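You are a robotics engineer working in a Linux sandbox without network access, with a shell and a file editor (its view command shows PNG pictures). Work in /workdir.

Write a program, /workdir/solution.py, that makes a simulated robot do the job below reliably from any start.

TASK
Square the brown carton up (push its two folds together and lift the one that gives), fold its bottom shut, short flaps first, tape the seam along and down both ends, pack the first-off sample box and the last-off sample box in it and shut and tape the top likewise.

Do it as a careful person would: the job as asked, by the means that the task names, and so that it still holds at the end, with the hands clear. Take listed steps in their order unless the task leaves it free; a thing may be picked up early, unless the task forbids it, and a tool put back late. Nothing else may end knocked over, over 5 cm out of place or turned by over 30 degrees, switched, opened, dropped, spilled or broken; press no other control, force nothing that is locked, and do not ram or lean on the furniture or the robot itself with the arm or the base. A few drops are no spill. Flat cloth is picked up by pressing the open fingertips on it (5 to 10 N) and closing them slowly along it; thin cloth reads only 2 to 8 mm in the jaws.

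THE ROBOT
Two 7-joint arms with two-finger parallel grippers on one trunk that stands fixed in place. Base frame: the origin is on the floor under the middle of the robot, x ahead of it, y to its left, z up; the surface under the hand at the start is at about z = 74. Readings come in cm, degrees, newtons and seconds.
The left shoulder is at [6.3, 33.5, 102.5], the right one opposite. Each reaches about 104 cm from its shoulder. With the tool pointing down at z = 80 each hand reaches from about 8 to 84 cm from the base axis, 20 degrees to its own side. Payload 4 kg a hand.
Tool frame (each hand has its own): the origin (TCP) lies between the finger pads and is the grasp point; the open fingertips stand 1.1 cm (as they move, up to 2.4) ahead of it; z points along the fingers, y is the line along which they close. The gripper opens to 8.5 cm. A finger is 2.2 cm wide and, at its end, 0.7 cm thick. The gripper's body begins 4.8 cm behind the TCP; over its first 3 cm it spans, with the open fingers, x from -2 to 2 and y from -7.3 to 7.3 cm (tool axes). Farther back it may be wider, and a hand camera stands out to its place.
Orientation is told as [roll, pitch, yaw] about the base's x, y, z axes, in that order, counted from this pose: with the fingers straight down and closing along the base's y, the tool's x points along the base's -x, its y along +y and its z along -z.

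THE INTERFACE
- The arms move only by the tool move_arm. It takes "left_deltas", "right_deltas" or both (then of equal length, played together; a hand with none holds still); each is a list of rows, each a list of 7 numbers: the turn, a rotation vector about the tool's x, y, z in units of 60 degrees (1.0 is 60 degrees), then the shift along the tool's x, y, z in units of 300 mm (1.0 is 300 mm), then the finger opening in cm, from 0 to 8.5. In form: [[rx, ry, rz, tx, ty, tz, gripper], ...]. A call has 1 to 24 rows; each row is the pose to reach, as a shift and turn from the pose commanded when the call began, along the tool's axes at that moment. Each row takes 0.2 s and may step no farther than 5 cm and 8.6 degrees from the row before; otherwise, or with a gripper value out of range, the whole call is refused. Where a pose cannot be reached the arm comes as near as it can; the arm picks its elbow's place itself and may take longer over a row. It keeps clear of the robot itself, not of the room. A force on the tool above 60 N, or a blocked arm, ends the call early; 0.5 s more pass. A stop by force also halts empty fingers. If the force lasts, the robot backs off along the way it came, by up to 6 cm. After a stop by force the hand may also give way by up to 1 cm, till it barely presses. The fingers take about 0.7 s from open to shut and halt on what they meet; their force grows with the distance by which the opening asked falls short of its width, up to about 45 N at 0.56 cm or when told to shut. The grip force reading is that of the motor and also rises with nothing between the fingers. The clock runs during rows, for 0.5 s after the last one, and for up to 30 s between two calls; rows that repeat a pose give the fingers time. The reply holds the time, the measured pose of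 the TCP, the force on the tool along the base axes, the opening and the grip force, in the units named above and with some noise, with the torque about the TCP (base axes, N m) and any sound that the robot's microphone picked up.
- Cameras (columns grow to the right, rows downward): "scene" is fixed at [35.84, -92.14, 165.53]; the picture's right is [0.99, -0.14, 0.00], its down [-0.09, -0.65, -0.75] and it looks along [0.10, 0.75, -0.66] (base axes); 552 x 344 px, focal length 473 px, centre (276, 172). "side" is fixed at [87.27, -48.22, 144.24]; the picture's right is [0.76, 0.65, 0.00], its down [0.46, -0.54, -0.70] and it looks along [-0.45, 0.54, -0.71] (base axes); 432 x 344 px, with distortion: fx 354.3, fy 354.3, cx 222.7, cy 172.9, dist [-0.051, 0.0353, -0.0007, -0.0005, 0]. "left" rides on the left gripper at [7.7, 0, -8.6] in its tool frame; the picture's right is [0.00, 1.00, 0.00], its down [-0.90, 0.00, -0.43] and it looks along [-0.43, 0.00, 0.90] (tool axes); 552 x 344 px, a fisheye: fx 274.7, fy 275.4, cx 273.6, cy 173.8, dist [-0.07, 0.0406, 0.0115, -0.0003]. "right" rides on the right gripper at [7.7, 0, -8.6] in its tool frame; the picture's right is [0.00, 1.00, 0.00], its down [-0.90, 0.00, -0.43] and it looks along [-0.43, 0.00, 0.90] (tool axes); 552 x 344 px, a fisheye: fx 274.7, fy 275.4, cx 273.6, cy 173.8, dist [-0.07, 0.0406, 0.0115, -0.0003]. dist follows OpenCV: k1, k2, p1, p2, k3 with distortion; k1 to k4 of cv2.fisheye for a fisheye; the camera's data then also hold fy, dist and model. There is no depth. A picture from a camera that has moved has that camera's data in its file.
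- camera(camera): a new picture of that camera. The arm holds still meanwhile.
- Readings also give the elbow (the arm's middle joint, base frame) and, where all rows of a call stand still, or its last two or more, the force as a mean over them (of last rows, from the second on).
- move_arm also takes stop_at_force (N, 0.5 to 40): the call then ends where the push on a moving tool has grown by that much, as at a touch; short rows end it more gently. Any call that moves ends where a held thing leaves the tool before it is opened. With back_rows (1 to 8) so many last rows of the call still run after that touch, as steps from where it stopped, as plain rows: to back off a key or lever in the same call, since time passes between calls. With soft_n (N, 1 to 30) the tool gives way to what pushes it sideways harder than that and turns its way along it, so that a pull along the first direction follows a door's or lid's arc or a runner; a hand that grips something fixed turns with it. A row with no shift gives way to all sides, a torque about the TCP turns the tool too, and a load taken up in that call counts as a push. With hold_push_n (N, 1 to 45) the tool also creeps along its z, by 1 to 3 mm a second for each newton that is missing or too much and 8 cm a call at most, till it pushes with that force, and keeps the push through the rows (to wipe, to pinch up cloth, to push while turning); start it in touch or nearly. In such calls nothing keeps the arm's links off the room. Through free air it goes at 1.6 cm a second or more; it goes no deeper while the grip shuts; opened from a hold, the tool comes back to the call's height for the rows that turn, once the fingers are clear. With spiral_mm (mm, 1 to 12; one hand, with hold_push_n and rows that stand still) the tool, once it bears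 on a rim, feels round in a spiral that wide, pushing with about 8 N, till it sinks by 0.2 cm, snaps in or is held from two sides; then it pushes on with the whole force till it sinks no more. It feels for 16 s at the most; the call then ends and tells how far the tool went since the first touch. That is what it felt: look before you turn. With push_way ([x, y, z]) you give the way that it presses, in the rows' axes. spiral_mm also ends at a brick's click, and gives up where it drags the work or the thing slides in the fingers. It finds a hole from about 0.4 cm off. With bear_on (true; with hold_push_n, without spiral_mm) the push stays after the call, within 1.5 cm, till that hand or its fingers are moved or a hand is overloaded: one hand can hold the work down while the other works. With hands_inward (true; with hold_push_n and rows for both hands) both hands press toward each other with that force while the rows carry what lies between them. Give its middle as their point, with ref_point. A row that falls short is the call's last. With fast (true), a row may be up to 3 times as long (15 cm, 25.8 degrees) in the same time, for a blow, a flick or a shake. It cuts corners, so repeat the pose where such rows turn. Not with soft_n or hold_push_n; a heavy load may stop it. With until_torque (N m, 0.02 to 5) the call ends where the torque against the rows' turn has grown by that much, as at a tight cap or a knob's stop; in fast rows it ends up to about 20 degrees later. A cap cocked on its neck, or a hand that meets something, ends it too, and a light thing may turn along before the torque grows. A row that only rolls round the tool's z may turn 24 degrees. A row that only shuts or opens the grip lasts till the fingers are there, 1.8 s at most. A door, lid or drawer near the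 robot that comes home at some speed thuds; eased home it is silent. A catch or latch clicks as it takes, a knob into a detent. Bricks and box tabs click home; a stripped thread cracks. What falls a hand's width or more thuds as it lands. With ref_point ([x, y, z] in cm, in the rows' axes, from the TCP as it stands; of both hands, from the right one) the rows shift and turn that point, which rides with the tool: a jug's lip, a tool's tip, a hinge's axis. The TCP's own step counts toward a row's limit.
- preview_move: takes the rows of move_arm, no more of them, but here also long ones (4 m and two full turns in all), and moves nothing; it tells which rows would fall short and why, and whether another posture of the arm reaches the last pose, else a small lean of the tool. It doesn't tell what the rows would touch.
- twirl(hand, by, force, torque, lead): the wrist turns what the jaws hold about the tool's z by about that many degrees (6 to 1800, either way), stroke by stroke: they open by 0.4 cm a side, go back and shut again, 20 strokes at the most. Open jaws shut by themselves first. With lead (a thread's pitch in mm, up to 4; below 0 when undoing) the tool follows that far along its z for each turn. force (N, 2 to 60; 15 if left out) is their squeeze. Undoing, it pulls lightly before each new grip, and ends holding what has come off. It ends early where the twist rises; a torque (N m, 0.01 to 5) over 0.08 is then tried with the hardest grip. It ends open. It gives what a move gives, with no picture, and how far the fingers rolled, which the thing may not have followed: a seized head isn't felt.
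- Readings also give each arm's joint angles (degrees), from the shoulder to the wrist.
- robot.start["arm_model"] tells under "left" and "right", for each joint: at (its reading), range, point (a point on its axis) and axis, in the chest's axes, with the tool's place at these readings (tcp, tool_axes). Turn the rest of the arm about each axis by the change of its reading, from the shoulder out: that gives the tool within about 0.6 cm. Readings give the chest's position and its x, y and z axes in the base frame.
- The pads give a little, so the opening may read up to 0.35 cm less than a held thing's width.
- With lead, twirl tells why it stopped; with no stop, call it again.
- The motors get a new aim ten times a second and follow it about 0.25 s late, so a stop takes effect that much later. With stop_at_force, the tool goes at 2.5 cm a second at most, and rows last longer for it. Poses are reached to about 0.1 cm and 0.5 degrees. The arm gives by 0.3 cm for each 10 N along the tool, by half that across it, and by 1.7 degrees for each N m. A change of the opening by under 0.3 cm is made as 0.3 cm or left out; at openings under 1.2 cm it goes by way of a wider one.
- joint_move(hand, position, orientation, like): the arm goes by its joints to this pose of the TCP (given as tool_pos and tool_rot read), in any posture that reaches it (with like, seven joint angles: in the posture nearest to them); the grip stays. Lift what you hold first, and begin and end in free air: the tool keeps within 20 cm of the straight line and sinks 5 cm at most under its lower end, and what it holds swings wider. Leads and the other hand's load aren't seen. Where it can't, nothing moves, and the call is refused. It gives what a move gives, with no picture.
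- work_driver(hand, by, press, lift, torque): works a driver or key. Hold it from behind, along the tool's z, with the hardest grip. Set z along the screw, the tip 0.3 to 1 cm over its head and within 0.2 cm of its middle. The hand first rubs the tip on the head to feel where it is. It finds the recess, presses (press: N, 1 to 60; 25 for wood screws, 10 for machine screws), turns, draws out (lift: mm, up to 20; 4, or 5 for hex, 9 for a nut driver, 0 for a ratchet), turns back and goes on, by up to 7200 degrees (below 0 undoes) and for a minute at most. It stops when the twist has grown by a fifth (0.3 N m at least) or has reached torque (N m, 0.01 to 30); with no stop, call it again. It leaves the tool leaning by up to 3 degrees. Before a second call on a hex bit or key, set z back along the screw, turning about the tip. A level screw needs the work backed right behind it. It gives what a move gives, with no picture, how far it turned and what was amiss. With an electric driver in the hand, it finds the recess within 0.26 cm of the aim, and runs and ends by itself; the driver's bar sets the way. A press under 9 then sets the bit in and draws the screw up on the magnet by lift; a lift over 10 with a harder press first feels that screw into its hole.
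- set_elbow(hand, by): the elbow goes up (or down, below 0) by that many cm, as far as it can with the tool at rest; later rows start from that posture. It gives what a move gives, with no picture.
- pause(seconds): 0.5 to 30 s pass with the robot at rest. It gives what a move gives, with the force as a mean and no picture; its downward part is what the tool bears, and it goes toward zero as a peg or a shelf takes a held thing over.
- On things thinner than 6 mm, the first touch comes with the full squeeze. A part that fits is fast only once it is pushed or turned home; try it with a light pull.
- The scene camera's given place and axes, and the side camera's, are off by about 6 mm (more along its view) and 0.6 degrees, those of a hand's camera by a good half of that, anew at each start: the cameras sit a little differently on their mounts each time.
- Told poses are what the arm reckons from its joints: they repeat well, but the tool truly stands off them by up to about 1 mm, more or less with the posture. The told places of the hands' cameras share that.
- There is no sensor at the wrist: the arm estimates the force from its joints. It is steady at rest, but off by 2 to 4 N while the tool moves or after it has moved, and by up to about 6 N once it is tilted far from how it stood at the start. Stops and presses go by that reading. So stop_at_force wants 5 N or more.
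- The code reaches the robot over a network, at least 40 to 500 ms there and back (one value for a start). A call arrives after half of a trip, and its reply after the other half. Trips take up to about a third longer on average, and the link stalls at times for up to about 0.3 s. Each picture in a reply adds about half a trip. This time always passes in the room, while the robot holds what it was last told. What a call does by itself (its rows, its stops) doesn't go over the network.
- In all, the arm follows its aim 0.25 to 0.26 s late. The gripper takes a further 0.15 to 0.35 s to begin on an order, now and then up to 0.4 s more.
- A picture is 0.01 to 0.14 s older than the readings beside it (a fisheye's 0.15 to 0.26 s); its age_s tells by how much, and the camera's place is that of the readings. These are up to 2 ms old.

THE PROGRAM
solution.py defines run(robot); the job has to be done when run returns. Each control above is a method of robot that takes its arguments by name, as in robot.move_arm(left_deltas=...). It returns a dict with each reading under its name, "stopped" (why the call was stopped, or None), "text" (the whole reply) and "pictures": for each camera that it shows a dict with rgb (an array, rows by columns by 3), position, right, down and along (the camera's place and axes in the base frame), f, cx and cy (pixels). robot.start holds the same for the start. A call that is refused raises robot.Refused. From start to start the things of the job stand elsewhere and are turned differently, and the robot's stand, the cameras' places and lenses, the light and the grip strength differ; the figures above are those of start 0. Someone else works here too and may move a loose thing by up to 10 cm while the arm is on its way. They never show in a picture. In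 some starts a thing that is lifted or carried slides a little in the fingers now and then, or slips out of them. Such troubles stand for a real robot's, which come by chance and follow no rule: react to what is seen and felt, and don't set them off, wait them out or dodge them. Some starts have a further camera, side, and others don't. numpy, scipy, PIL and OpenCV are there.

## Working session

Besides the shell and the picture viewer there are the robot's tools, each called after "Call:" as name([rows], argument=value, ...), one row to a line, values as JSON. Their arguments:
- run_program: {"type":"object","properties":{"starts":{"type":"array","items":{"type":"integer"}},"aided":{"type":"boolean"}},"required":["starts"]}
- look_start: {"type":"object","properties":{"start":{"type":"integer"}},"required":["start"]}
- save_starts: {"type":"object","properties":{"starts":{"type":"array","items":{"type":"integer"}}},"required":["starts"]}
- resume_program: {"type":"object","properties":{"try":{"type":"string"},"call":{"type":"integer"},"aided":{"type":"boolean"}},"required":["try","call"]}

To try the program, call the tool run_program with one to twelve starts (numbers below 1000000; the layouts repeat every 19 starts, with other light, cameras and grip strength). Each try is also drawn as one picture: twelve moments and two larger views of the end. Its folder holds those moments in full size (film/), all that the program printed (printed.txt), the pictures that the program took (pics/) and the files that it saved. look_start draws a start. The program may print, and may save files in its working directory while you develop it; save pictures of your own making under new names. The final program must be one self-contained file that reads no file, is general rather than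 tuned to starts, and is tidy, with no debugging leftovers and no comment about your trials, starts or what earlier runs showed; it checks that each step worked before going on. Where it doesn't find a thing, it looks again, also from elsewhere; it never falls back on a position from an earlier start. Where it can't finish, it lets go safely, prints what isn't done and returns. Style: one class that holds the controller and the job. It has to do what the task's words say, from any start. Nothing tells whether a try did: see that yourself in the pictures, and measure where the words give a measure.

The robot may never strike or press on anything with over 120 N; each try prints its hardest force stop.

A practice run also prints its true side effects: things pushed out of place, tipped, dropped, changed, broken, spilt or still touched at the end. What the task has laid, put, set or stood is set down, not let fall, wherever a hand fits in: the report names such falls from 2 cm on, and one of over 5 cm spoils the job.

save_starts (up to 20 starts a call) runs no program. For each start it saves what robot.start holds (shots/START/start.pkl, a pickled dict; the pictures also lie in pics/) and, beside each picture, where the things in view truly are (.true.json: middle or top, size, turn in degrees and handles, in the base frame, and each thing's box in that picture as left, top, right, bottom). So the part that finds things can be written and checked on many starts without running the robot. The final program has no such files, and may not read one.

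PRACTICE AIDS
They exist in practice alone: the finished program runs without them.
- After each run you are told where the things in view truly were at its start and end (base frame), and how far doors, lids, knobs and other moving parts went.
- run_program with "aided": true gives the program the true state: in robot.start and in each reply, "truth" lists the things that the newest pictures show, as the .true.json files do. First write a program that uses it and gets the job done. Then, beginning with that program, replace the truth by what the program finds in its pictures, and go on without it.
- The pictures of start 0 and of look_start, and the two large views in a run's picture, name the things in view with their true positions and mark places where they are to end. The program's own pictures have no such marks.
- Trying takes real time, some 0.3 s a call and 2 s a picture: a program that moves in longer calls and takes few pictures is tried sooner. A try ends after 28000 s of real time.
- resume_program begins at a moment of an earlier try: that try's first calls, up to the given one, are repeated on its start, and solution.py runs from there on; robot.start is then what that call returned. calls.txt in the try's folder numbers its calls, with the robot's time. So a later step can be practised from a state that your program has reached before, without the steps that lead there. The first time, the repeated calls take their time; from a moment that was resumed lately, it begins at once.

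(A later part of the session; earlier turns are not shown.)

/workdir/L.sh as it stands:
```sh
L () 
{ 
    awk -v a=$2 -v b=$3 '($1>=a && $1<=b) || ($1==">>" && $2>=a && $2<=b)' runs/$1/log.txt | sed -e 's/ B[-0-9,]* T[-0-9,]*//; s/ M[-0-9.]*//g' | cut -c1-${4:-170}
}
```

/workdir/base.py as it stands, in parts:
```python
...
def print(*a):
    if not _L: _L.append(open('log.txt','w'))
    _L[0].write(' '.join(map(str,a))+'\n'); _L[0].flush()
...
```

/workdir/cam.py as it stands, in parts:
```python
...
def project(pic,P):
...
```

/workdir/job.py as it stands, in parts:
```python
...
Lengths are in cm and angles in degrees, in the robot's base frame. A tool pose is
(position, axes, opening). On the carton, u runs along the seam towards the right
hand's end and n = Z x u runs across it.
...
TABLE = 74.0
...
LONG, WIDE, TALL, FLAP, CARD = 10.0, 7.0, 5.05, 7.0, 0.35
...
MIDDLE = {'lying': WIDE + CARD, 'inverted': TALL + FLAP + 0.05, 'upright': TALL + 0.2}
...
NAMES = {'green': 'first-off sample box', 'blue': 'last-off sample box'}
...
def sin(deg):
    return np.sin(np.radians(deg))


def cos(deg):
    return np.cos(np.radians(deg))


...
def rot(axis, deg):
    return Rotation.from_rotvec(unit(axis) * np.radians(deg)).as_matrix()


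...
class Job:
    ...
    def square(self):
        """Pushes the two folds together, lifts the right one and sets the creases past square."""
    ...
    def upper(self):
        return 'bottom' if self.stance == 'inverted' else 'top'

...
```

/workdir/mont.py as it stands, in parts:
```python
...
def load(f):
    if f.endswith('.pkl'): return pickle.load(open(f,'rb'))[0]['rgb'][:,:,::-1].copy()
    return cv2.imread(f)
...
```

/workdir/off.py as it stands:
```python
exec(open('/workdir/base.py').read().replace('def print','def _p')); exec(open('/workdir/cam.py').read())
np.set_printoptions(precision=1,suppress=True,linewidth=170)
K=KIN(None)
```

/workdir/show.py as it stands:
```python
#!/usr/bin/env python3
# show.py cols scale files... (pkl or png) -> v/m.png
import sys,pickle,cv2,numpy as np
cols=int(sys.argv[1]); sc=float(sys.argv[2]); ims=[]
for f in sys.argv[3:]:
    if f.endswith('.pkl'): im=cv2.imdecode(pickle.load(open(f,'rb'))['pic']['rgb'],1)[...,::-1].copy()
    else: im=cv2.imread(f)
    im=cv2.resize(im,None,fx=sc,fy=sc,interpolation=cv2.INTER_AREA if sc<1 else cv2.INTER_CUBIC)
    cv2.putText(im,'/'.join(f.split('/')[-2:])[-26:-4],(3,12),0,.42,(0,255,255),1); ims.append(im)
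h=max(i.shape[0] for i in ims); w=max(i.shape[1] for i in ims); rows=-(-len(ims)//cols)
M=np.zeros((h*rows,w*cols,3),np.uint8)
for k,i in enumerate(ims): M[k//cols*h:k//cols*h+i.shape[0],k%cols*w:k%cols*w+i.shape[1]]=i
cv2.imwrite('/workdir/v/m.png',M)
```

View /workdir/v/m.png

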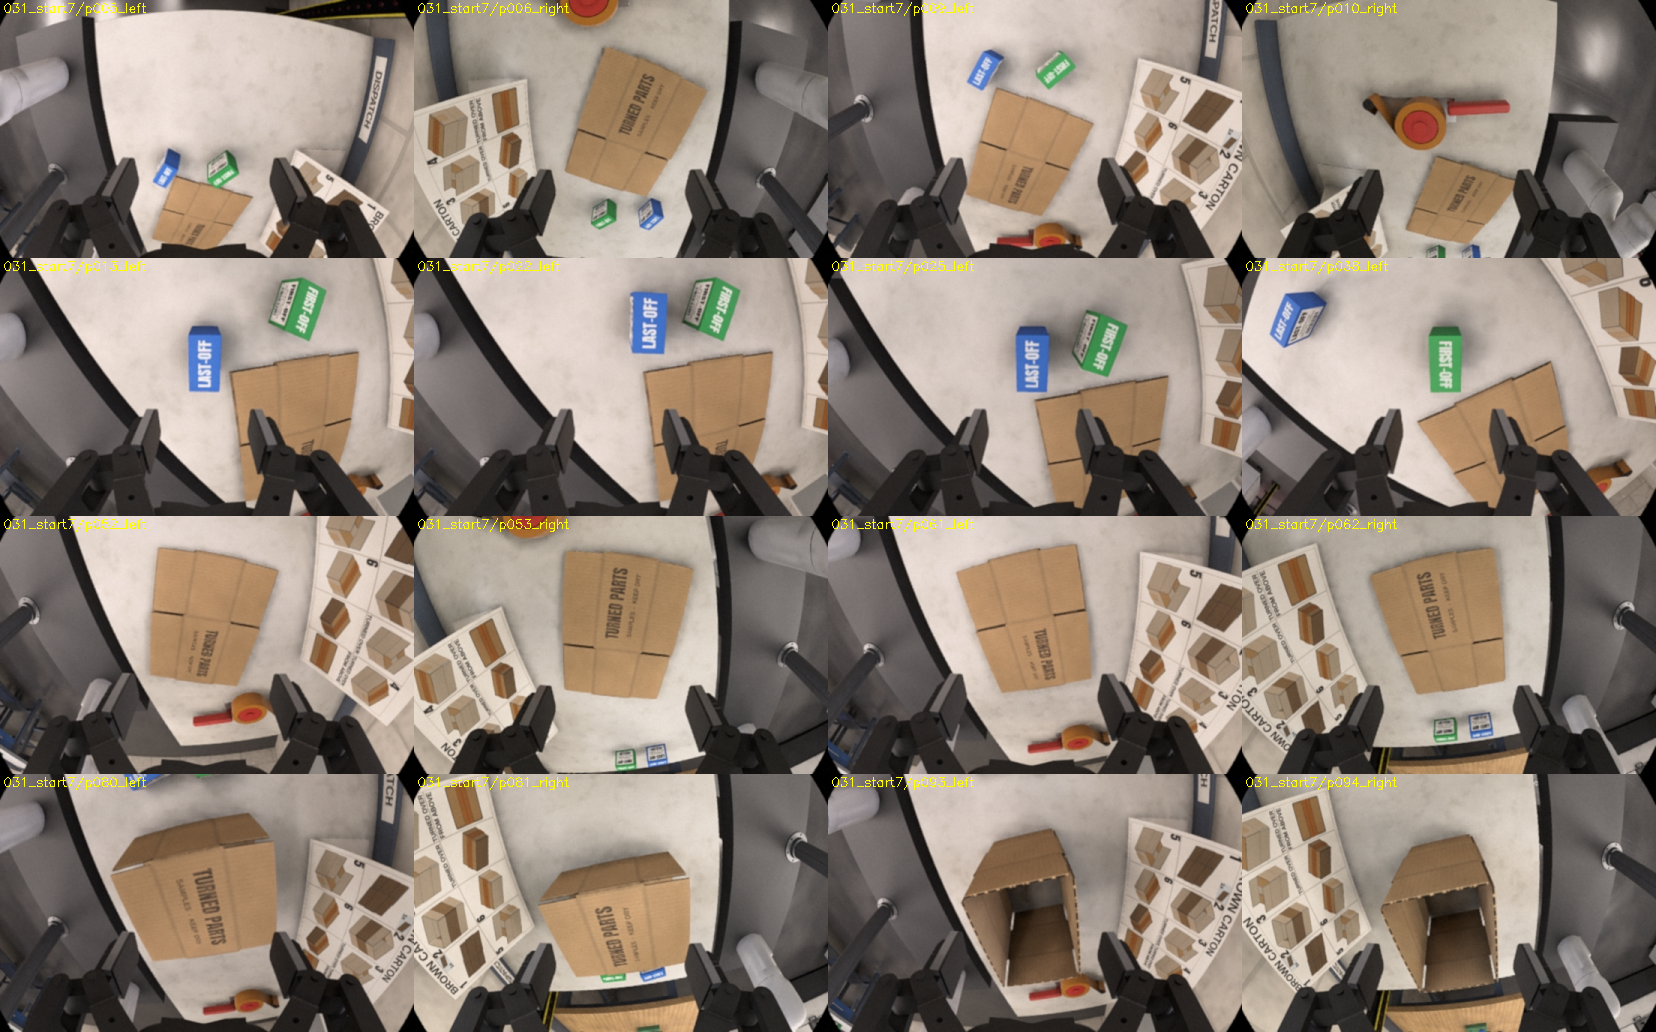

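```bash
cd /workdir && ./show.py 4 0.75 $(ls runs/031_start7/p*.pkl | sed -n '17,28p;37,38p;39,40p;45,46p;51,52p')
```

```text
(no output)
```

View /workdir/v/m.png

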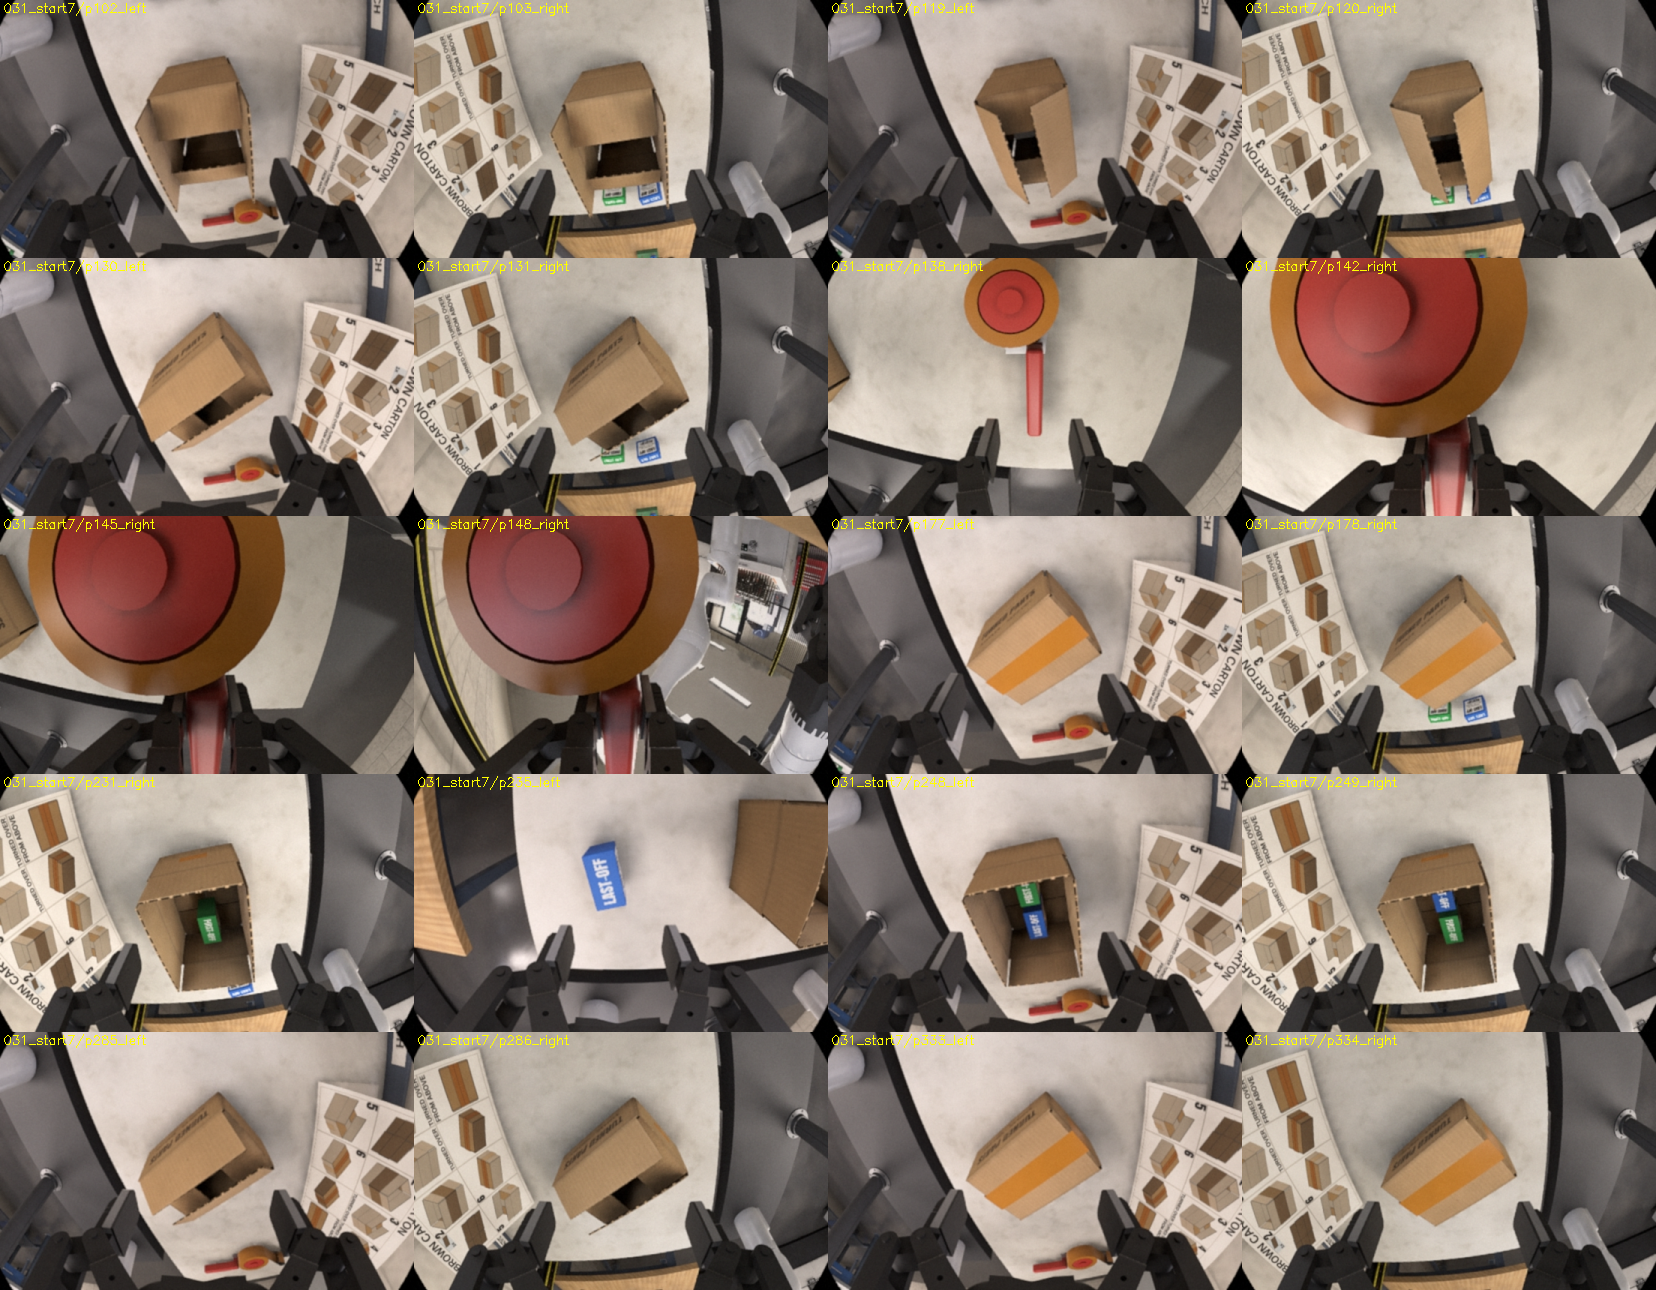

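```bash
cd /workdir && for s in 12 16; do echo $s; grep -E ' (tumble|view_carton|swivel):' runs/031_start$s/log.txt | grep -v '!q' | grep -v '>>' | awk '{print $1,$2,$5, $(NF-3),$(NF-2),$(NF-1),$NF}' | awk '$1>60' | sed -n '1,9p;24,52p' | cut -c1-120; done
```

```text
12
66 view_carton:310 43.9,16.6,107.0 l -6,16,-32,86,1,78,-103 r 12,9,-23,92,-2,72,-136
70 tumble:491 41.2,24.9,92.0 l -77,70,-79,124,13,33,104 r -52,56,-76,133,2,5,80
71 tumble:491 41.2,24.9,91.9 l -77,70,-79,124,13,33,104 r -52,64,-75,134,13,2,91
72 tumble:492 41.1,20.5,82.9 l -67,78,-66,128,22,17,106 r -38,73,-60,134,18,-15,95
73 tumble:493 41.3,20.2,83.0 l -66,78,-66,128,21,16,106 r -37,74,-60,134,16,-16,97
74 tumble:494 42.9,12.7,87.5 l -35,79,-53,87,-14,73,51 r -34,79,-54,87,-15,73,51
75 tumble:495 42.7,14.0,86.5 l -36,80,-52,86,-14,74,52 r -35,80,-53,86,-14,74,52
76 tumble:495 42.7,15.5,87.1 l -37,79,-52,86,-13,76,52 r -37,80,-52,86,-13,76,52
77 tumble:496 42.7,18.5,98.1 l -42,68,-56,87,-19,84,46 r -42,68,-57,87,-18,84,46
163 view_carton:309 33.1,8.2,102.1 l -33,52,-122,125,64,69,132 r -62,18,-29,93,9,72,36
164 view_carton:310 38.2,11.1,108.0 l -39,15,-79,98,6,66,7 r -7,4,-38,91,-3,81,-130
165 view_carton:310 41.3,12.9,111.8 l -8,15,-42,80,2,86,-109 r -7,4,-38,91,-3,81,-130
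169 swivel:515 49.7,6.7,100.9 l 4,38,-48,71,24,83,-79 r 9,-6,-46,122,4,47,-27
170 swivel:516 48.5,6.0,89.9 l 5,43,-45,84,28,66,-84 r 29,12,-34,134,38,26,-64
171 swivel:517 48.0,5.8,89.9 l 6,43,-45,85,28,66,-85 r 29,12,-34,133,38,26,-63
172 swivel:518 41.1,11.6,90.4 l 5,26,-33,106,14,50,-134 r -26,38,-67,113,30,43,37
173 swivel:519 41.1,13.6,89.9 l 2,26,-33,109,14,48,-131 r -30,39,-67,115,30,42,39
174 swivel:520 41.1,13.6,100.9 l -1,17,-35,97,7,67,-126 r -38,32,-81,104,21,60,44
175 view_carton:309 41.1,13.6,102.1 l -1,16,-35,95,6,69,-125 r -39,32,-82,101,20,63,44
176 view_carton:310 43.9,12.9,111.7 l -5,18,-39,76,4,86,-111 r -6,8,-38,88,-1,81,-133
180 tumble:491 41.0,17.5,95.1 l -47,83,-74,91,-0,76,30 r -46,80,-71,90,-4,77,34
181 tumble:492 41.0,13.1,86.1 l -42,91,-69,90,5,69,35 r -40,89,-66,89,1,70,39
182 tumble:493 41.1,12.5,86.1 l -41,91,-70,90,5,68,35 r -40,89,-66,89,1,69,39
183 tumble:494 41.1,12.5,82.8 l -52,74,-61,133,57,-2,63 r -52,76,-62,132,47,-0,74
184 tumble:495 41.1,15.5,82.4 l -60,81,-67,131,59,9,66 r -59,80,-66,131,48,8,77
185 tumble:496 41.1,18.5,93.4 l -69,77,-90,129,43,28,66 r -69,74,-87,129,36,26,73
186 view_carton:309 41.2,18.5,97.4 l -70,74,-97,127,38,32,64 r -70,71,-94,127,32,30,71
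187 view_carton:310 43.8,12.9,107.0 l -6,19,-40,84,5,78,-111 r -22,9,-51,99,-2,67,-114
188 view_carton:310 43.8,12.9,107.0 l -6,19,-40,84,5,78,-111 r -14,10,-48,95,2,72,-136
192 tumble:491 43.0,17.5,90.3 l -48,89,-81,90,14,73,35 r -48,94,-88,90,22,75,28
193 tumble:492 43.0,13.1,81.3 l -43,97,-75,89,20,66,39 r -43,102,-82,89,28,69,32
194 tumble:493 43.1,12.5,81.4 l -42,97,-75,89,20,65,39 r -43,102,-82,89,28,68,32
195 tumble:494 41.2,12.5,82.7 l -44,67,-42,139,61,-30,76 r -60,99,-77,138,126,26,17
196 tumble:495 41.1,15.5,82.3 l -52,70,-45,137,72,-23,69 r -65,93,-70,137,120,15,24
197 tumble:496 41.1,18.5,93.4 l -72,82,-91,135,67,22,58 r -66,54,-63,136,117,-20,9
198 view_carton:309 41.1,18.5,95.2 l -72,81,-95,135,63,24,58 r -67,49,-63,135,118,-25,5
199 view_carton:310 43.9,12.8,104.8 l -8,21,-43,87,7,74,-112 r 14,8,-14,99,175,-68,51
217 view_carton:310 43.8,12.8,104.8 l -7,20,-41,87,6,74,-111 r 47,7,22,100,170,-69,57
16
68 view_carton:310 47.0,16.5,106.9 l -13,23,-44,81,8,80,-108 r 16,12,-16,89,-3,73,-133
72 tumble:491 44.4,24.3,91.9 l -72,90,-97,119,49,47,68 r -50,56,-73,126,-11,11,96
73 tumble:491 44.4,24.3,91.9 l -72,90,-97,119,49,46,68 r -52,64,-74,127,-1,8,107
74 tumble:492 44.4,19.9,82.9 l -68,96,-83,123,63,34,65 r -40,76,-64,128,4,-7,110
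75 tumble:493 44.4,19.5,82.9 l -67,95,-83,123,64,33,64 r -39,76,-64,128,4,-8,110
76 tumble:494 45.6,12.6,87.5 l -38,96,-79,80,12,76,26 r -29,76,-45,80,-22,79,56
77 tumble:495 45.5,13.5,86.2 l -39,96,-78,80,12,77,28 r -30,78,-45,80,-21,80,57
78 tumble:495 45.5,15.5,87.1 l -41,95,-78,79,12,79,28 r -31,77,-44,80,-21,82,57
79 tumble:496 45.6,18.5,98.1 l -44,86,-84,80,5,84,21 r -36,66,-48,80,-25,90,50
164 view_carton:309 38.1,8.3,102.2 l -24,66,-126,119,72,85,133 r -48,11,-34,101,7,70,22
165 view_carton:310 42.8,11.1,108.0 l -33,33,-90,91,28,74,-13 r 8,8,-21,86,-3,81,-130
166 view_carton:310 45.7,12.9,111.7 l -10,23,-49,73,10,88,-115 r 8,8,-21,86,-3,81,-130
170 swivel:515 54.7,6.8,100.9 l 4,46,-52,60,30,89,-78 r 16,-1,-35,118,8,46,-24
171 swivel:516 53.6,6.2,89.9 l 4,50,-49,74,33,73,-83 r 26,14,-29,129,33,25,-51
172 swivel:517 53.0,5.9,89.9 l 4,49,-49,75,33,72,-84 r 25,15,-29,128,33,26,-50
173 swivel:518 44.0,11.5,90.4 l 1,31,-38,102,20,53,-137 r -24,40,-63,108,28,45,41
174 swivel:519 44.0,13.6,89.9 l -3,30,-40,104,20,52,-134 r -28,40,-65,110,30,45,42
175 swivel:520 44.0,13.5,101.0 l -7,22,-44,92,13,69,-129 r -34,33,-75,99,20,62,47
176 view_carton:309 44.0,13.6,102.2 l -7,22,-44,91,12,71,-129 r -35,32,-76,97,19,64,48
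177 view_carton:310 46.7,12.9,111.7 l -9,24,-48,71,11,89,-115 r -0,11,-31,84,-1,82,-132
181 tumble:491 44.0,17.5,95.1 l -45,92,-88,84,12,81,18 r -42,79,-68,84,-6,81,37
182 tumble:492 44.1,13.1,86.1 l -41,101,-84,83,19,76,22 r -37,88,-64,83,-2,74,41
183 tumble:493 44.1,12.5,86.1 l -40,101,-84,83,19,75,22 r -37,88,-64,83,-2,73,41
184 tumble:494 44.0,12.5,82.9 l -56,90,-77,127,84,20,39 r -52,77,-65,127,40,4,80
185 tumble:495 43.9,15.5,82.5 l -61,93,-80,126,74,26,51 r -58,80,-67,126,42,11,82
186 tumble:496 44.0,18.5,93.4 l -65,86,-98,124,56,39,54 r -66,73,-86,124,32,27,78
187 view_carton:309 44.0,18.5,97.4 l -65,83,-103,122,51,41,53 r -68,70,-91,122,28,31,76
188 view_carton:310 46.7,12.8,107.0 l -8,24,-44,79,9,80,-112 r -13,12,-41,95,-2,68,-113
189 view_carton:310 46.7,12.9,107.0 l -8,24,-44,79,9,80,-112 r -6,13,-38,91,2,73,-134
193 tumble:491 46.0,17.4,90.4 l -45,93,-87,84,20,78,30 r -45,90,-82,84,15,76,35
194 tumble:492 45.9,13.0,81.4 l -40,101,-82,83,26,72,34 r -40,97,-77,83,20,70,40
195 tumble:493 46.1,12.5,81.4 l -40,101,-82,83,26,71,34 r -40,97,-77,83,20,69,40
196 tumble:494 44.1,12.5,82.8 l -58,97,-78,133,118,23,24 r -46,69,-48,134,63,-22,71
197 tumble:495 44.0,15.5,82.3 l -62,90,-70,132,110,11,33 r -55,74,-54,132,75,-12,64
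198 tumble:496 43.9,18.4,93.3 l -61,50,-56,131,116,-27,9 r -69,83,-91,131,64,23,62
199 view_carton:309 43.9,18.5,95.3 l -61,46,-57,131,117,-30,5 r -70,82,-94,130,61,25,62
200 view_carton:310 46.7,12.8,104.8 l 14,20,-10,83,175,-76,80 r -21,13,-50,100,-0,62,-106
201 view_carton:310 46.7,12.9,104.8 l 14,20,-10,83,175,-76,80 r -9,15,-43,94,5,70,-136
```

```bash
cd /workdir && cat lay.py | head -30; python3 - <<'E'
import json,glob,numpy as np
for s in range(19):
    T={}
    for f in glob.glob(f'shots/{s}/pics/*.true.json'):
        j=json.load(open(f)); j=j if isinstance(j,list) else j.get('things',j)
        for t in j: T[t['name']]=t
    o=[]
    for n in ('brown carton','red tape gun','first-off sample box','last-off sample box','leaflet'):
        t=T.get(n); o.append('%s %.0f,%.0f y%.0f'%(n[:4],*t['centre'][:2],t['yaw']) if t else n[:4]+' -')
    print(s,' | '.join(o),[n for n in T if not n.startswith(('brown','red tape','first','last','leaflet'))])
E
```

```text
exec(open('/workdir/off.py').read())
import glob
W,Hh=420,300; k=3.2
ims=[]
for s in range(19):
    T={}
    for f in glob.glob(f'shots/{s}/pics/*.true.json'):
        for t in json.load(open(f))['things']: T[t['name']]=t
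    im=np.full((260,400,3),255,np.uint8)
    px=lambda p:(int((50-p[1])*k),int((95-p[0])*k))
    for x in range(20,100,10): cv2.line(im,px((x,50)),px((x,-75)),(230,230,230),1)
    for y in range(-70,51,10): cv2.line(im,px((15,y)),px((95,y)),(230,230,230) if y else (150,150,150),1)
    def rect(c,yaw,a0,a1,b0,b1,col):
        M=rot(Z,yaw); P=[np.array(c)+M@[a,b,0] for a,b in((a0,b0),(a1,b0),(a1,b1),(a0,b1))]
        cv2.polylines(im,[np.array([px(p) for p in P])],True,col,2)
    t=T['brown carton']; rect(t['centre'],t['yaw'],-10.1,24.1,-12.05,12.05,(40,90,160)); rect(t['centre'],t['yaw'],-10.1,24.1,-5.05,5.05,(40,90,160))
    o=[s,np.round(t['centre'][:2]),t['yaw']]
    for n,col in(('first-off sample box',(0,160,0)),('last-off sample box',(200,0,0))):
        if n in T: t=T[n]; rect(t['centre'],t['yaw'],-3.4,3.4,-1.8,1.8,col); o+=[np.round(t['centre'][:2]),t['yaw']]
    if 'red tape gun' in T: t=T['red tape gun']; rect(t['centre'],t['yaw'],-15.3,-2.3,-2.9,-.7,(0,0,220)); rect(t['centre'],t['yaw'],-2,15.3,-6.2,6.2,(0,0,220))
    if 'leaflet' in T: t=T['leaflet']; rect(t['centre'],t['yaw'],-21,21,-9.6,9.6,(0,0,0))
    cv2.circle(im,px((44,0)),3,(0,0,0),-1); cv2.putText(im,str(s),(5,20),0,.7,(0,0,0),2); cv2.rectangle(im,(0,0),(399,259),(0,0,0),1)
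    ims.append(im)
ims.append(ims[0]*0)
cv2.imwrite('v/m.png',np.vstack([np.hstack(ims[i:i+4]) for i in range(0,20,4)]))
0 brow 49,-4 y-98 | red  49,-38 y24 | firs 49,21 y-154 | last 39,23 y178 | leaf 78,6 y-78 []
1 brow 46,4 y-125 | red  41,-50 y16 | firs 28,-16 y121 | last 38,21 y56 | leaf 78,-7 y-91 []
2 brow 36,-14 y-69 | red  - | firs 41,3 y-35 | last 39,19 y14 | leaf 73,-12 y-80 []
3 brow 44,2 y-79 | red  - | firs 33,27 y150 | last 54,23 y91 | leaf 75,-4 y-91 []
4 brow 41,-8 y-62 | red  53,-55 y12 | firs 43,8 y-16 | last 58,12 y158 | leaf 75,-20 y-91 []
5 brow 39,1 y-84 | red  44,-30 y27 | firs 28,19 y-178 | last 54,27 y-103 | leaf 76,-1 y-91 []
6 brow 45,-9 y-90 | red  - | firs 48,19 y88 | last 54,8 y-99 | leaf 79,-16 y-90 []
7 brow 45,-10 y-111 | red  47,-48 y4 | firs 49,8 y-138 | last 36,8 y58 | leaf 77,-11 y-94 []
8 brow 56,-3 y-106 | red  48,-43 y12 | firs 44,25 y-2 | last 49,14 y87 | leaf - []
9 brow 53,-16 y-66 | red  51,-55 y-10 | firs 44,2 y9 | last 38,14 y147 | leaf 83,-15 y-83 []
10 brow 39,-13 y-80 | red  59,-53 y6 | firs 50,4 y-112 | last 36,14 y-124 | leaf 74,-14 y-79 []
11 brow 51,-8 y-109 | red  - | firs 50,24 y-60 | last 40,9 y14 | leaf - []
12 brow 40,-18 y-76 | red  - | firs 59,5 y-118 | last 45,11 y-127 | leaf 68,-25 y-77 []
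13 brow 34,-24 y-18 | red  44,-57 y-5 | firs 47,11 y-61 | last 52,-4 y137 | leaf 73,-20 y-90 []
14 brow 51,-7 y-96 | red  - | firs 40,11 y1 | last 56,21 y162 | leaf - []
15 brow 49,-5 y-98 | red  47,-49 y-11 | firs 33,17 y-65 | last 50,10 y28 | leaf 77,-4 y-96 []
16 brow 52,-10 y-82 | red  44,-43 y9 | firs 51,9 y-48 | last 34,4 y169 | leaf 78,-7 y-85 []
17 brow 46,-13 y-97 | red  43,-54 y-13 | firs 58,3 y50 | last 39,16 y33 | leaf 77,-14 y-95 []
18 brow 46,-23 y-111 | red  54,-58 y2 | firs 46,-2 y12 | last 56,1 y-97 | leaf - []
```

```bash
cd /workdir && python3 lay.py && cat off.py
```

```text
exec(open('/workdir/base.py').read().replace('def print','def _p')); exec(open('/workdir/cam.py').read())
np.set_printoptions(precision=1,suppress=True,linewidth=170)
K=KIN(None)
```

View /workdir/v/m.png

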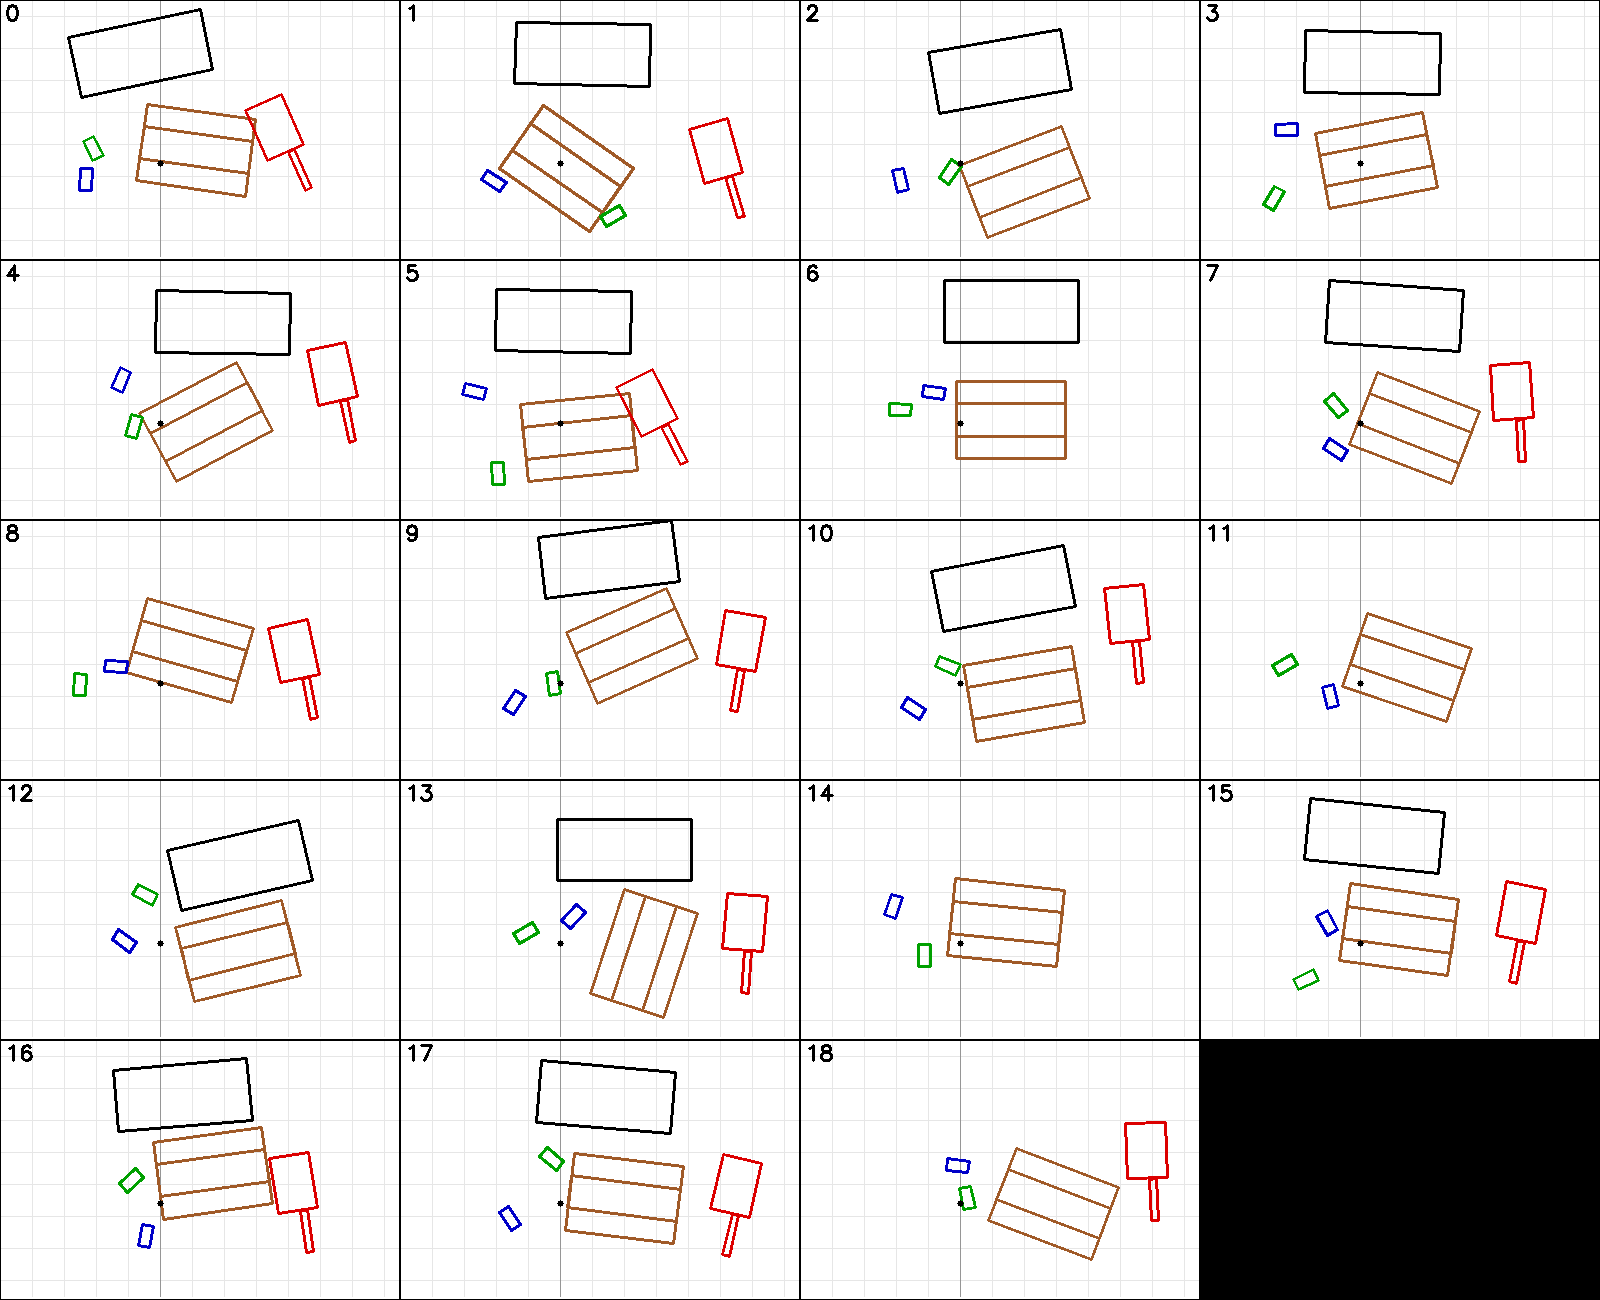

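```bash
cd /workdir
cat > vd.py <<'E'
import pickle,glob,cv2,numpy as np
np.set_printoptions(precision=2,suppress=True,linewidth=170)
def load(f):
    p=pickle.load(open(f,'rb')); p['pic']['rgb']=cv2.imdecode(p['pic']['rgb'],1); p['f']=f; return p
def pics(run): return [load(f) for f in sorted(glob.glob(f'/workdir/runs/{run}/p*.pkl'))]
E
python3 - <<'E'
exec(open('vd.py').read()); exec(open('cam.py').read())
from scipy.spatial.transform import Rotation as Rn
def smp(p,P):
    px=project(p['pic'],P).round().astype(int); ok=(px[:,0]>2)&(px[:,0]<549)&(px[:,1]>2)&(px[:,1]<220)
    return np.median(p['pic']['rgb'][px[ok,1],px[ok,0]],0) if ok.any() else np.full(3,np.nan)
g=np.array([[a,b,0] for a in np.linspace(-1,1,9) for b in np.linspace(-1,1,9)])
for s in (0,1,5,7,10,12,16,18):
    P=pics(f'031_start{s}')
    for p in P[1:4]:
        T=p['truth']; out=[]
        im=p['pic']['rgb']; px=project(p['pic'],np.array([44,-14,74])+np.array([[a,b,0] for a in np.linspace(-13,13,27) for b in np.linspace(-42,42,85)])).round().astype(int)
        ok=(px[:,0]>2)&(px[:,0]<549)&(px[:,1]>2)&(px[:,1]<200); v=im[px[ok,1],px[ok,0]].astype(float); v=v[v[:,2]>np.percentile(v[:,2],70)]; w=np.median(v,0)
        for n,off,sz in(('brown carton',(7,0,.7),(12,9,0)),('red tape gun',(3.7,.95,2.7),(2,2,0)),('first-off sample box',(0,0,3.4),(3,1.6,0)),('last-off sample box',(0,0,3.4),(3,1.6,0))):
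            if n in T:
                R=Rn.from_euler('z',T[n]['yaw'],degrees=True).as_matrix(); out.append(n[:3]+str(smp(p,T[n]['centre']+(g*sz+off)@R.T)/w))
        print(s,p['hand'][0],w,*[o for o in out if 'nan' not in o])
E
```

```text
0 r [193.  185.5 177. ] bro[0.89 0.74 0.56] red[0.92 0.35 0.34]
0 l [185. 183. 175.] bro[0.79 0.66 0.49] fir[0.44 0.78 0.52]
0 r [202. 195. 185.] red[0.88 0.35 0.35]
1 r [159. 147. 128.] bro[0.87 0.71 0.52] fir[0.77 0.97 0.84]
1 l [223. 212. 189.] bro[0.83 0.68 0.5 ] las[0.51 0.63 1.06]
1 r [176. 162. 142.] red[0.89 0.37 0.36]
5 r [177. 173. 163.] bro[0.86 0.71 0.53] red[0.89 0.33 0.31]
5 l [183. 178. 164.] bro[0.81 0.67 0.49] fir[0.44 0.85 0.55]
5 r [175. 173. 163.]
7 r [184.  173.5 160. ] bro[0.86 0.72 0.55] red[0.84 0.27 0.24]
7 l [222. 210. 204.] bro[0.83 0.68 0.51] fir[0.45 0.8  0.53] las[0.54 0.66 1.02]
7 r [181. 171. 157.] red[0.88 0.32 0.3 ]
10 r [188. 182. 169.] bro[0.93 0.79 0.62]
10 l [240. 232. 223.] bro[0.82 0.67 0.5 ] fir[0.4  0.8  0.48] las[0.45 0.63 1.01]
10 r [174. 167. 155.] red[0.76 0.28 0.25]
12 r [171.5 177.  177.5] bro[0.9  0.75 0.56]
12 l [211. 221. 229.] bro[0.78 0.64 0.49] fir[0.58 0.84 0.68] las[0.55 0.69 0.96]
12 r [189. 194. 194.] bro[0.84 0.71 0.53] red[0.88 0.35 0.34]
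16 r [188. 187. 179.] bro[0.82 0.7  0.53] red[0.86 0.3  0.27]
16 l [179.5 186.  184. ] bro[0.72 0.59 0.44] fir[0.33 0.75 0.45] las[0.32 0.56 1.03]
16 r [177. 175. 167.] red[0.96 0.46 0.46]
18 r [145.  129.  110.5] bro[0.86 0.84 0.71]
18 l [224. 227. 225.] bro[0.72 0.6  0.44] fir[0.33 0.74 0.44] las[0.29 0.48 0.88]
18 r [126.  131.5 126. ] bro[0.96 0.8  0.6 ] red[0.76 0.26 0.24]
```

```bash
cd /workdir && for d in runs/031_* runs/027*; do echo ${d#runs/} $(grep '#held' $d/log.txt | awk '{print $2}' | tr '\n' ' '); done; source L.sh; grep -n '@@' runs/031_start1/log.txt runs/031_start10/log.txt | cut -c1-170; grep -n 'left the tool' runs/031_start1/log.txt runs/031_start10/log.txt | cut -c1-200
```

```text
031_start0
031_start1
031_start10 4.2,-1.8,0.7 4.1,3.2,22.9
031_start12 4.2,-1.8,0.8 4.2,-1.8,0.9 4.2,-1.7,0.9 4.1,-1.8,0.9 4.2,-1.7,1.0 4.1,-1.8,1.1
031_start16 4.2,-1.8,0.8 4.2,-1.7,0.8 4.2,-1.8,0.8 4.2,-1.7,0.8 4.2,-1.7,0.9 4.3,-1.6,0.9
031_start18
031_start5
031_start7 4.1,-1.8,0.8 4.2,-1.8,0.8 4.2,-1.7,0.8 4.3,-1.8,0.7 4.2,-1.7,0.8 4.3,-1.7,0.8
027_start0
027_start12
027_start13 4.1,-1.8,0.9 4.1,-1.8,0.8 4.1,-1.8,0.9 4.1,-1.7,1.0
runs/031_start1/log.txt:59:   @@ 58 first-off sample box [34.8, 3.8, 79.8] -177.0 -> [29.9, 12.9, 76.2] 165.0 90
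runs/031_start10/log.txt:19:   @@ 18 last-off sample box [36.2, 14.4, 77.4] -124.0 -> [32.2, 17.7, 75.8] -134.0 90
runs/031_start10/log.txt:46:   @@ 45 last-off sample box [32.2, 17.7, 75.8] -134.0 -> [32.1, 18.1, 75.8] -134.0 90
runs/031_start10/log.txt:66:   @@ 62 last-off sample box [32.0, 18.7, 75.8] -138.0 -> [31.7, 19.0, 75.8] -141.0 90
runs/031_start1/log.txt:33:   >> 32 park_boxes:364 stopped in row 6 (left hand): the held thing left the tool; the commanded pose is now the measured one
runs/031_start1/log.txt:47:   >> 46 place_flat:408 stopped in row 16 (left hand): the held thing left the tool; the commanded pose is now the measured one
runs/031_start10/log.txt:21:   >> 18 park_boxes:363 stopped in row 3 (left hand): the held thing left the tool; the commanded pose is now the measured one
runs/031_start10/log.txt:48:   >> 45 place_flat:408 stopped in row 19 (left hand): the held thing left the tool; the commanded pose is now the measured one
runs/031_start10/log.txt:58:   >> 55 square:448 stopped in row 5 (left hand): the held thing left the tool; the commanded pose is now the measured one
runs/031_start10/log.txt:65:   >> 61 square:458 stopped in row 7 (right hand): the held thing left the tool; the commanded pose is now the measured one
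runs/031_start10/log.txt:127:   >> 130 take_gun:645 stopped in row 6 (right hand): the held thing left the tool; the commanded pose is now the measured one
```

```bash
cd /workdir && cat > vis.py <<'E'
def project(view, points):
    """The pixels at which a hand's fisheye camera shows points."""
    frame = np.transpose([view['right'], view['down'], view['along']])
    x, y, z = np.moveaxis((points - view['position']) @ frame, -1, 0)
    radius = np.hypot(x, y) + 1e-9
    angle = np.arctan2(radius, z)
    scale = angle * np.polyval([*view['dist'][::-1], 1], angle ** 2) / radius
    return np.stack([view['cx'] + view['f'] * x * scale, view['cy'] + view['fy'] * y * scale], -1)


def unproject(view, pixel, height):
    """The x and y of what a pixel shows, if it is at a height above the table."""
    matrix = np.array([[view['f'], 0, view['cx']], [0, view['fy'], view['cy']], [0, 0, 1]])
    x, y = cv2.fisheye.undistortPoints(np.array([[pixel]], float), matrix, np.array(view['dist']))[0, 0]
    ray = np.array([x, y, 1]) @ [view['right'], view['down'], view['along']]
    return (view['position'] + ray * (TABLE + height - view['position'][2]) / min(ray[2], -1e-3))[:2]


def sample(view, image, points):
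    """An image's values where a view shows points, and 0 beyond its borders."""
    pixels = project(view, points).astype(np.float32)
    return cv2.remap(np.float32(image), pixels[..., 0], pixels[..., 1], cv2.INTER_LINEAR)


def patch(origin, first, firsts, second, seconds):
    """A grid of points on a plane."""
    return origin + np.multiply.outer(firsts, first)[:, None] + np.multiply.outer(seconds, second)


def table_colour(view):
    table = patch(TABLE * Z, X, np.arange(30, 62), Y, np.arange(-64, 30))
    found = sample(view, view['rgb'], table).reshape(-1, 3)
    found = found[(found.min(1) > 30) & (found.max(1) < 252)]
    white = np.median(found[found.min(1) >= np.percentile(found.min(1), 85)], 0)
    return white / white.mean()


def colour_masks(rgb, cast):
    picture = cv2.GaussianBlur(np.float32(rgb / cast), (0, 0), 0.7)
    picture /= np.percentile(picture.min(2), 93)
    red, green, blue = np.moveaxis(picture + 0.02, -1, 0)
    warmth, yellowness = (red - blue) / red, (green - blue) / np.maximum(red - blue, 1e-3)
    masks = {'dark': picture.max(2) < 0.25,
             'card': (warmth > 0.2) & (yellowness > 0.27) & (yellowness < 0.85),
             'red': (green < 0.68 * red) & (yellowness < 0.22) & (red > 0.15),
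             'green': (red < 0.75 * green) & (blue < 0.87 * green) & (green > 0.1),
             'blue': (red < 0.62 * blue) & (green < 0.85 * blue) & (blue > 0.14)}
    masks['tape'] = masks['card'] & (warmth > 0.56)
    for colour in NAMES:
        filled = cv2.morphologyEx(np.uint8(masks[colour]), cv2.MORPH_CLOSE, np.ones((5, 5)))
        for outline in cv2.findContours(filled, cv2.RETR_EXTERNAL, cv2.CHAIN_APPROX_SIMPLE)[0]:
            cv2.fillConvexPoly(filled, cv2.convexHull(outline), 1)
        masks[colour] = filled > 0
    return masks


def blobs(views, colour, height):
    """Where on the table the larger patches of a colour are."""
    places = []
    for view in views:
        _, _, stats, centres = cv2.connectedComponentsWithStats(np.uint8(view[colour]))
        places += [unproject(view, centres[index], height)
                   for index in 1 + np.argsort(-stats[1:, 4])[:5] if stats[index, 4] > 120]
    return [(x, y) for x, y in places if 15 < x < 75 and -75 < y < 40]


def faces(corners):
    """Four-cornered faces with their edges cut up, since a fisheye bends them."""
    corners, part = np.array(corners, float)[:, :, None], np.arange(4)[:, None] / 4
    return (corners * (1 - part) + np.roll(corners, -1, 1) * part).reshape(-1, 16, 3)


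def block(size, middle):
    ring = np.array([[-1, -1, 0], [1, -1, 0], [1, 1, 0], [-1, 1, 0]]) / 2
    return faces([np.roll(ring + side * Z, turn, 1)
                  for turn in range(3) for side in (-0.5, 0.5)]) * size + middle


def disc(radius, middle):
    angles = np.arange(16) * 22.5
    return (middle + 1.01 * radius * np.column_stack([cos(angles), sin(angles), 0 * angles]))[None]


def carton_shape(stance, square, upper, lower):
    """The carton on the table, with u along x. Its walls meet at the angle square.

    upper and lower are the angles by which the left, right, far and near flaps are folded in.
    """
    lean = (WIDE + CARD) * np.array([cos(square), -sin(square), 0])
    long = (LONG + CARD) * X
    walls = [(-long, lean, X), (long, lean, -X), (-lean, long, -Y), (lean, long, Y)]
    corners = []
    for index, (middle, half, inward) in enumerate(walls):
        edges = [middle + TALL * Z, middle - TALL * Z]
        parts = [edges]
        for edge, way, angle in zip(edges, (Z, -Z), (upper[index], lower[index])):
            crease = edge + CARD * sin(angle) * way * (index > 1)
            parts.append([crease, crease + FLAP * (way * cos(angle) + inward * sin(angle))])
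        corners += [[a - half, a + half, b + half, b - half] for a, b in parts]
    if stance == 'lying':
        return (faces(corners) - lean) @ rot(X, 90) * [-1, 1, 1]
    return faces(corners) + MIDDLE[stance] * Z


def placed(shape, x, y, yaw):
    return shape @ rot(Z, -yaw) + [x, y, TABLE]


def silhouette(view, shape):
    mask = np.zeros(view['dark'].shape, np.uint8)
    for outline in np.int32(np.clip(project(view, shape), -2000, 2000) * 16):
        cv2.fillPoly(mask, [outline], 1, cv2.LINE_8, 4)
    return mask


def fit(views, colour, shape, guesses, steps):
    """The values for which shape(*values) best covers a colour, and how well, from 0 to 1."""
    gains = [np.float32(np.where(view[colour], 1, np.where(view['dark'], -0.1, -1))) for view in views]

    def gain(values):
        outline = shape(*values)
        return sum(cv2.sumElems(cv2.bitwise_and(image, image, mask=silhouette(view, outline)))[0]
                   for view, image in zip(views, gains))

    if not len(guesses):
        return None, 0.0
    values = max(np.array(guesses, float), key=gain)
    for size in (1, 0.3):
        simplex = values + size * np.vstack([np.zeros(len(steps)), np.diag(steps)])
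        values = minimize(lambda values: -gain(values), values, method='Nelder-Mead', options=dict(
            initial_simplex=simplex, xatol=0.05, fatol=5, maxfev=70 * len(steps))).x
    both = either = 0
    for view in views:
        mask = silhouette(view, shape(*values))
        near = cv2.dilate(mask, np.ones((25, 25))) > 0
        both += np.sum(view[colour] & (mask > 0))
        either += np.sum(view[colour] & near | (mask > 0) & ~view['dark'])
    return values, both / (either + 100)
E
cat > vt.py <<'E'
import time,sys
src=open('/workdir/job.py').read().split('#VISION_FUNCTIONS')[0]; exec(src); exec(open('/workdir/vis.py').read()); exec(open('/workdir/vd.py').read())
def prep(run):
    P=pics(run); cast={}
    for p in P:
        v=p['pic']; h=p['hand']
        if h not in cast: cast[h]=table_colour(v)
        v.update(colour_masks(v['rgb'],cast[h]))
    return P
def paint(v,shape=None):
    im=v['rgb'].copy()//2
    for k,c in dict(card=(190,140,80),tape=(255,160,0),red=(255,0,0),green=(0,255,0),blue=(0,0,255)).items(): im[v[k]]=c
    if shape is not None: cv2.drawContours(im,cv2.findContours(silhouette(v,shape),cv2.RETR_LIST,cv2.CHAIN_APPROX_NONE)[0],-1,(255,255,255),1)
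    return im
def mont(ims,cols,sc=.75):
    ims=[cv2.resize(i,None,fx=sc,fy=sc,interpolation=cv2.INTER_AREA) for i in ims]; ims+=[ims[0]*0]*(-len(ims)%cols)
    cv2.imwrite('/workdir/v/m.png',np.vstack([np.hstack(ims[i:i+cols]) for i in range(0,len(ims),cols)])[...,::-1])
E
python3 - <<'E'
exec(open('vt.py').read())
ims=[]
for s,idx in ((7,(1,2,3,14,26,25,38)),(12,(1,2,26)),(18,(1,2)),(10,(2,3)),(16,(3,26))):
    P=prep(f'031_start{s}')
    ims+=[paint(P[i]['pic']) for i in idx]
mont(ims,4)
E
```

```text
(no output)
```

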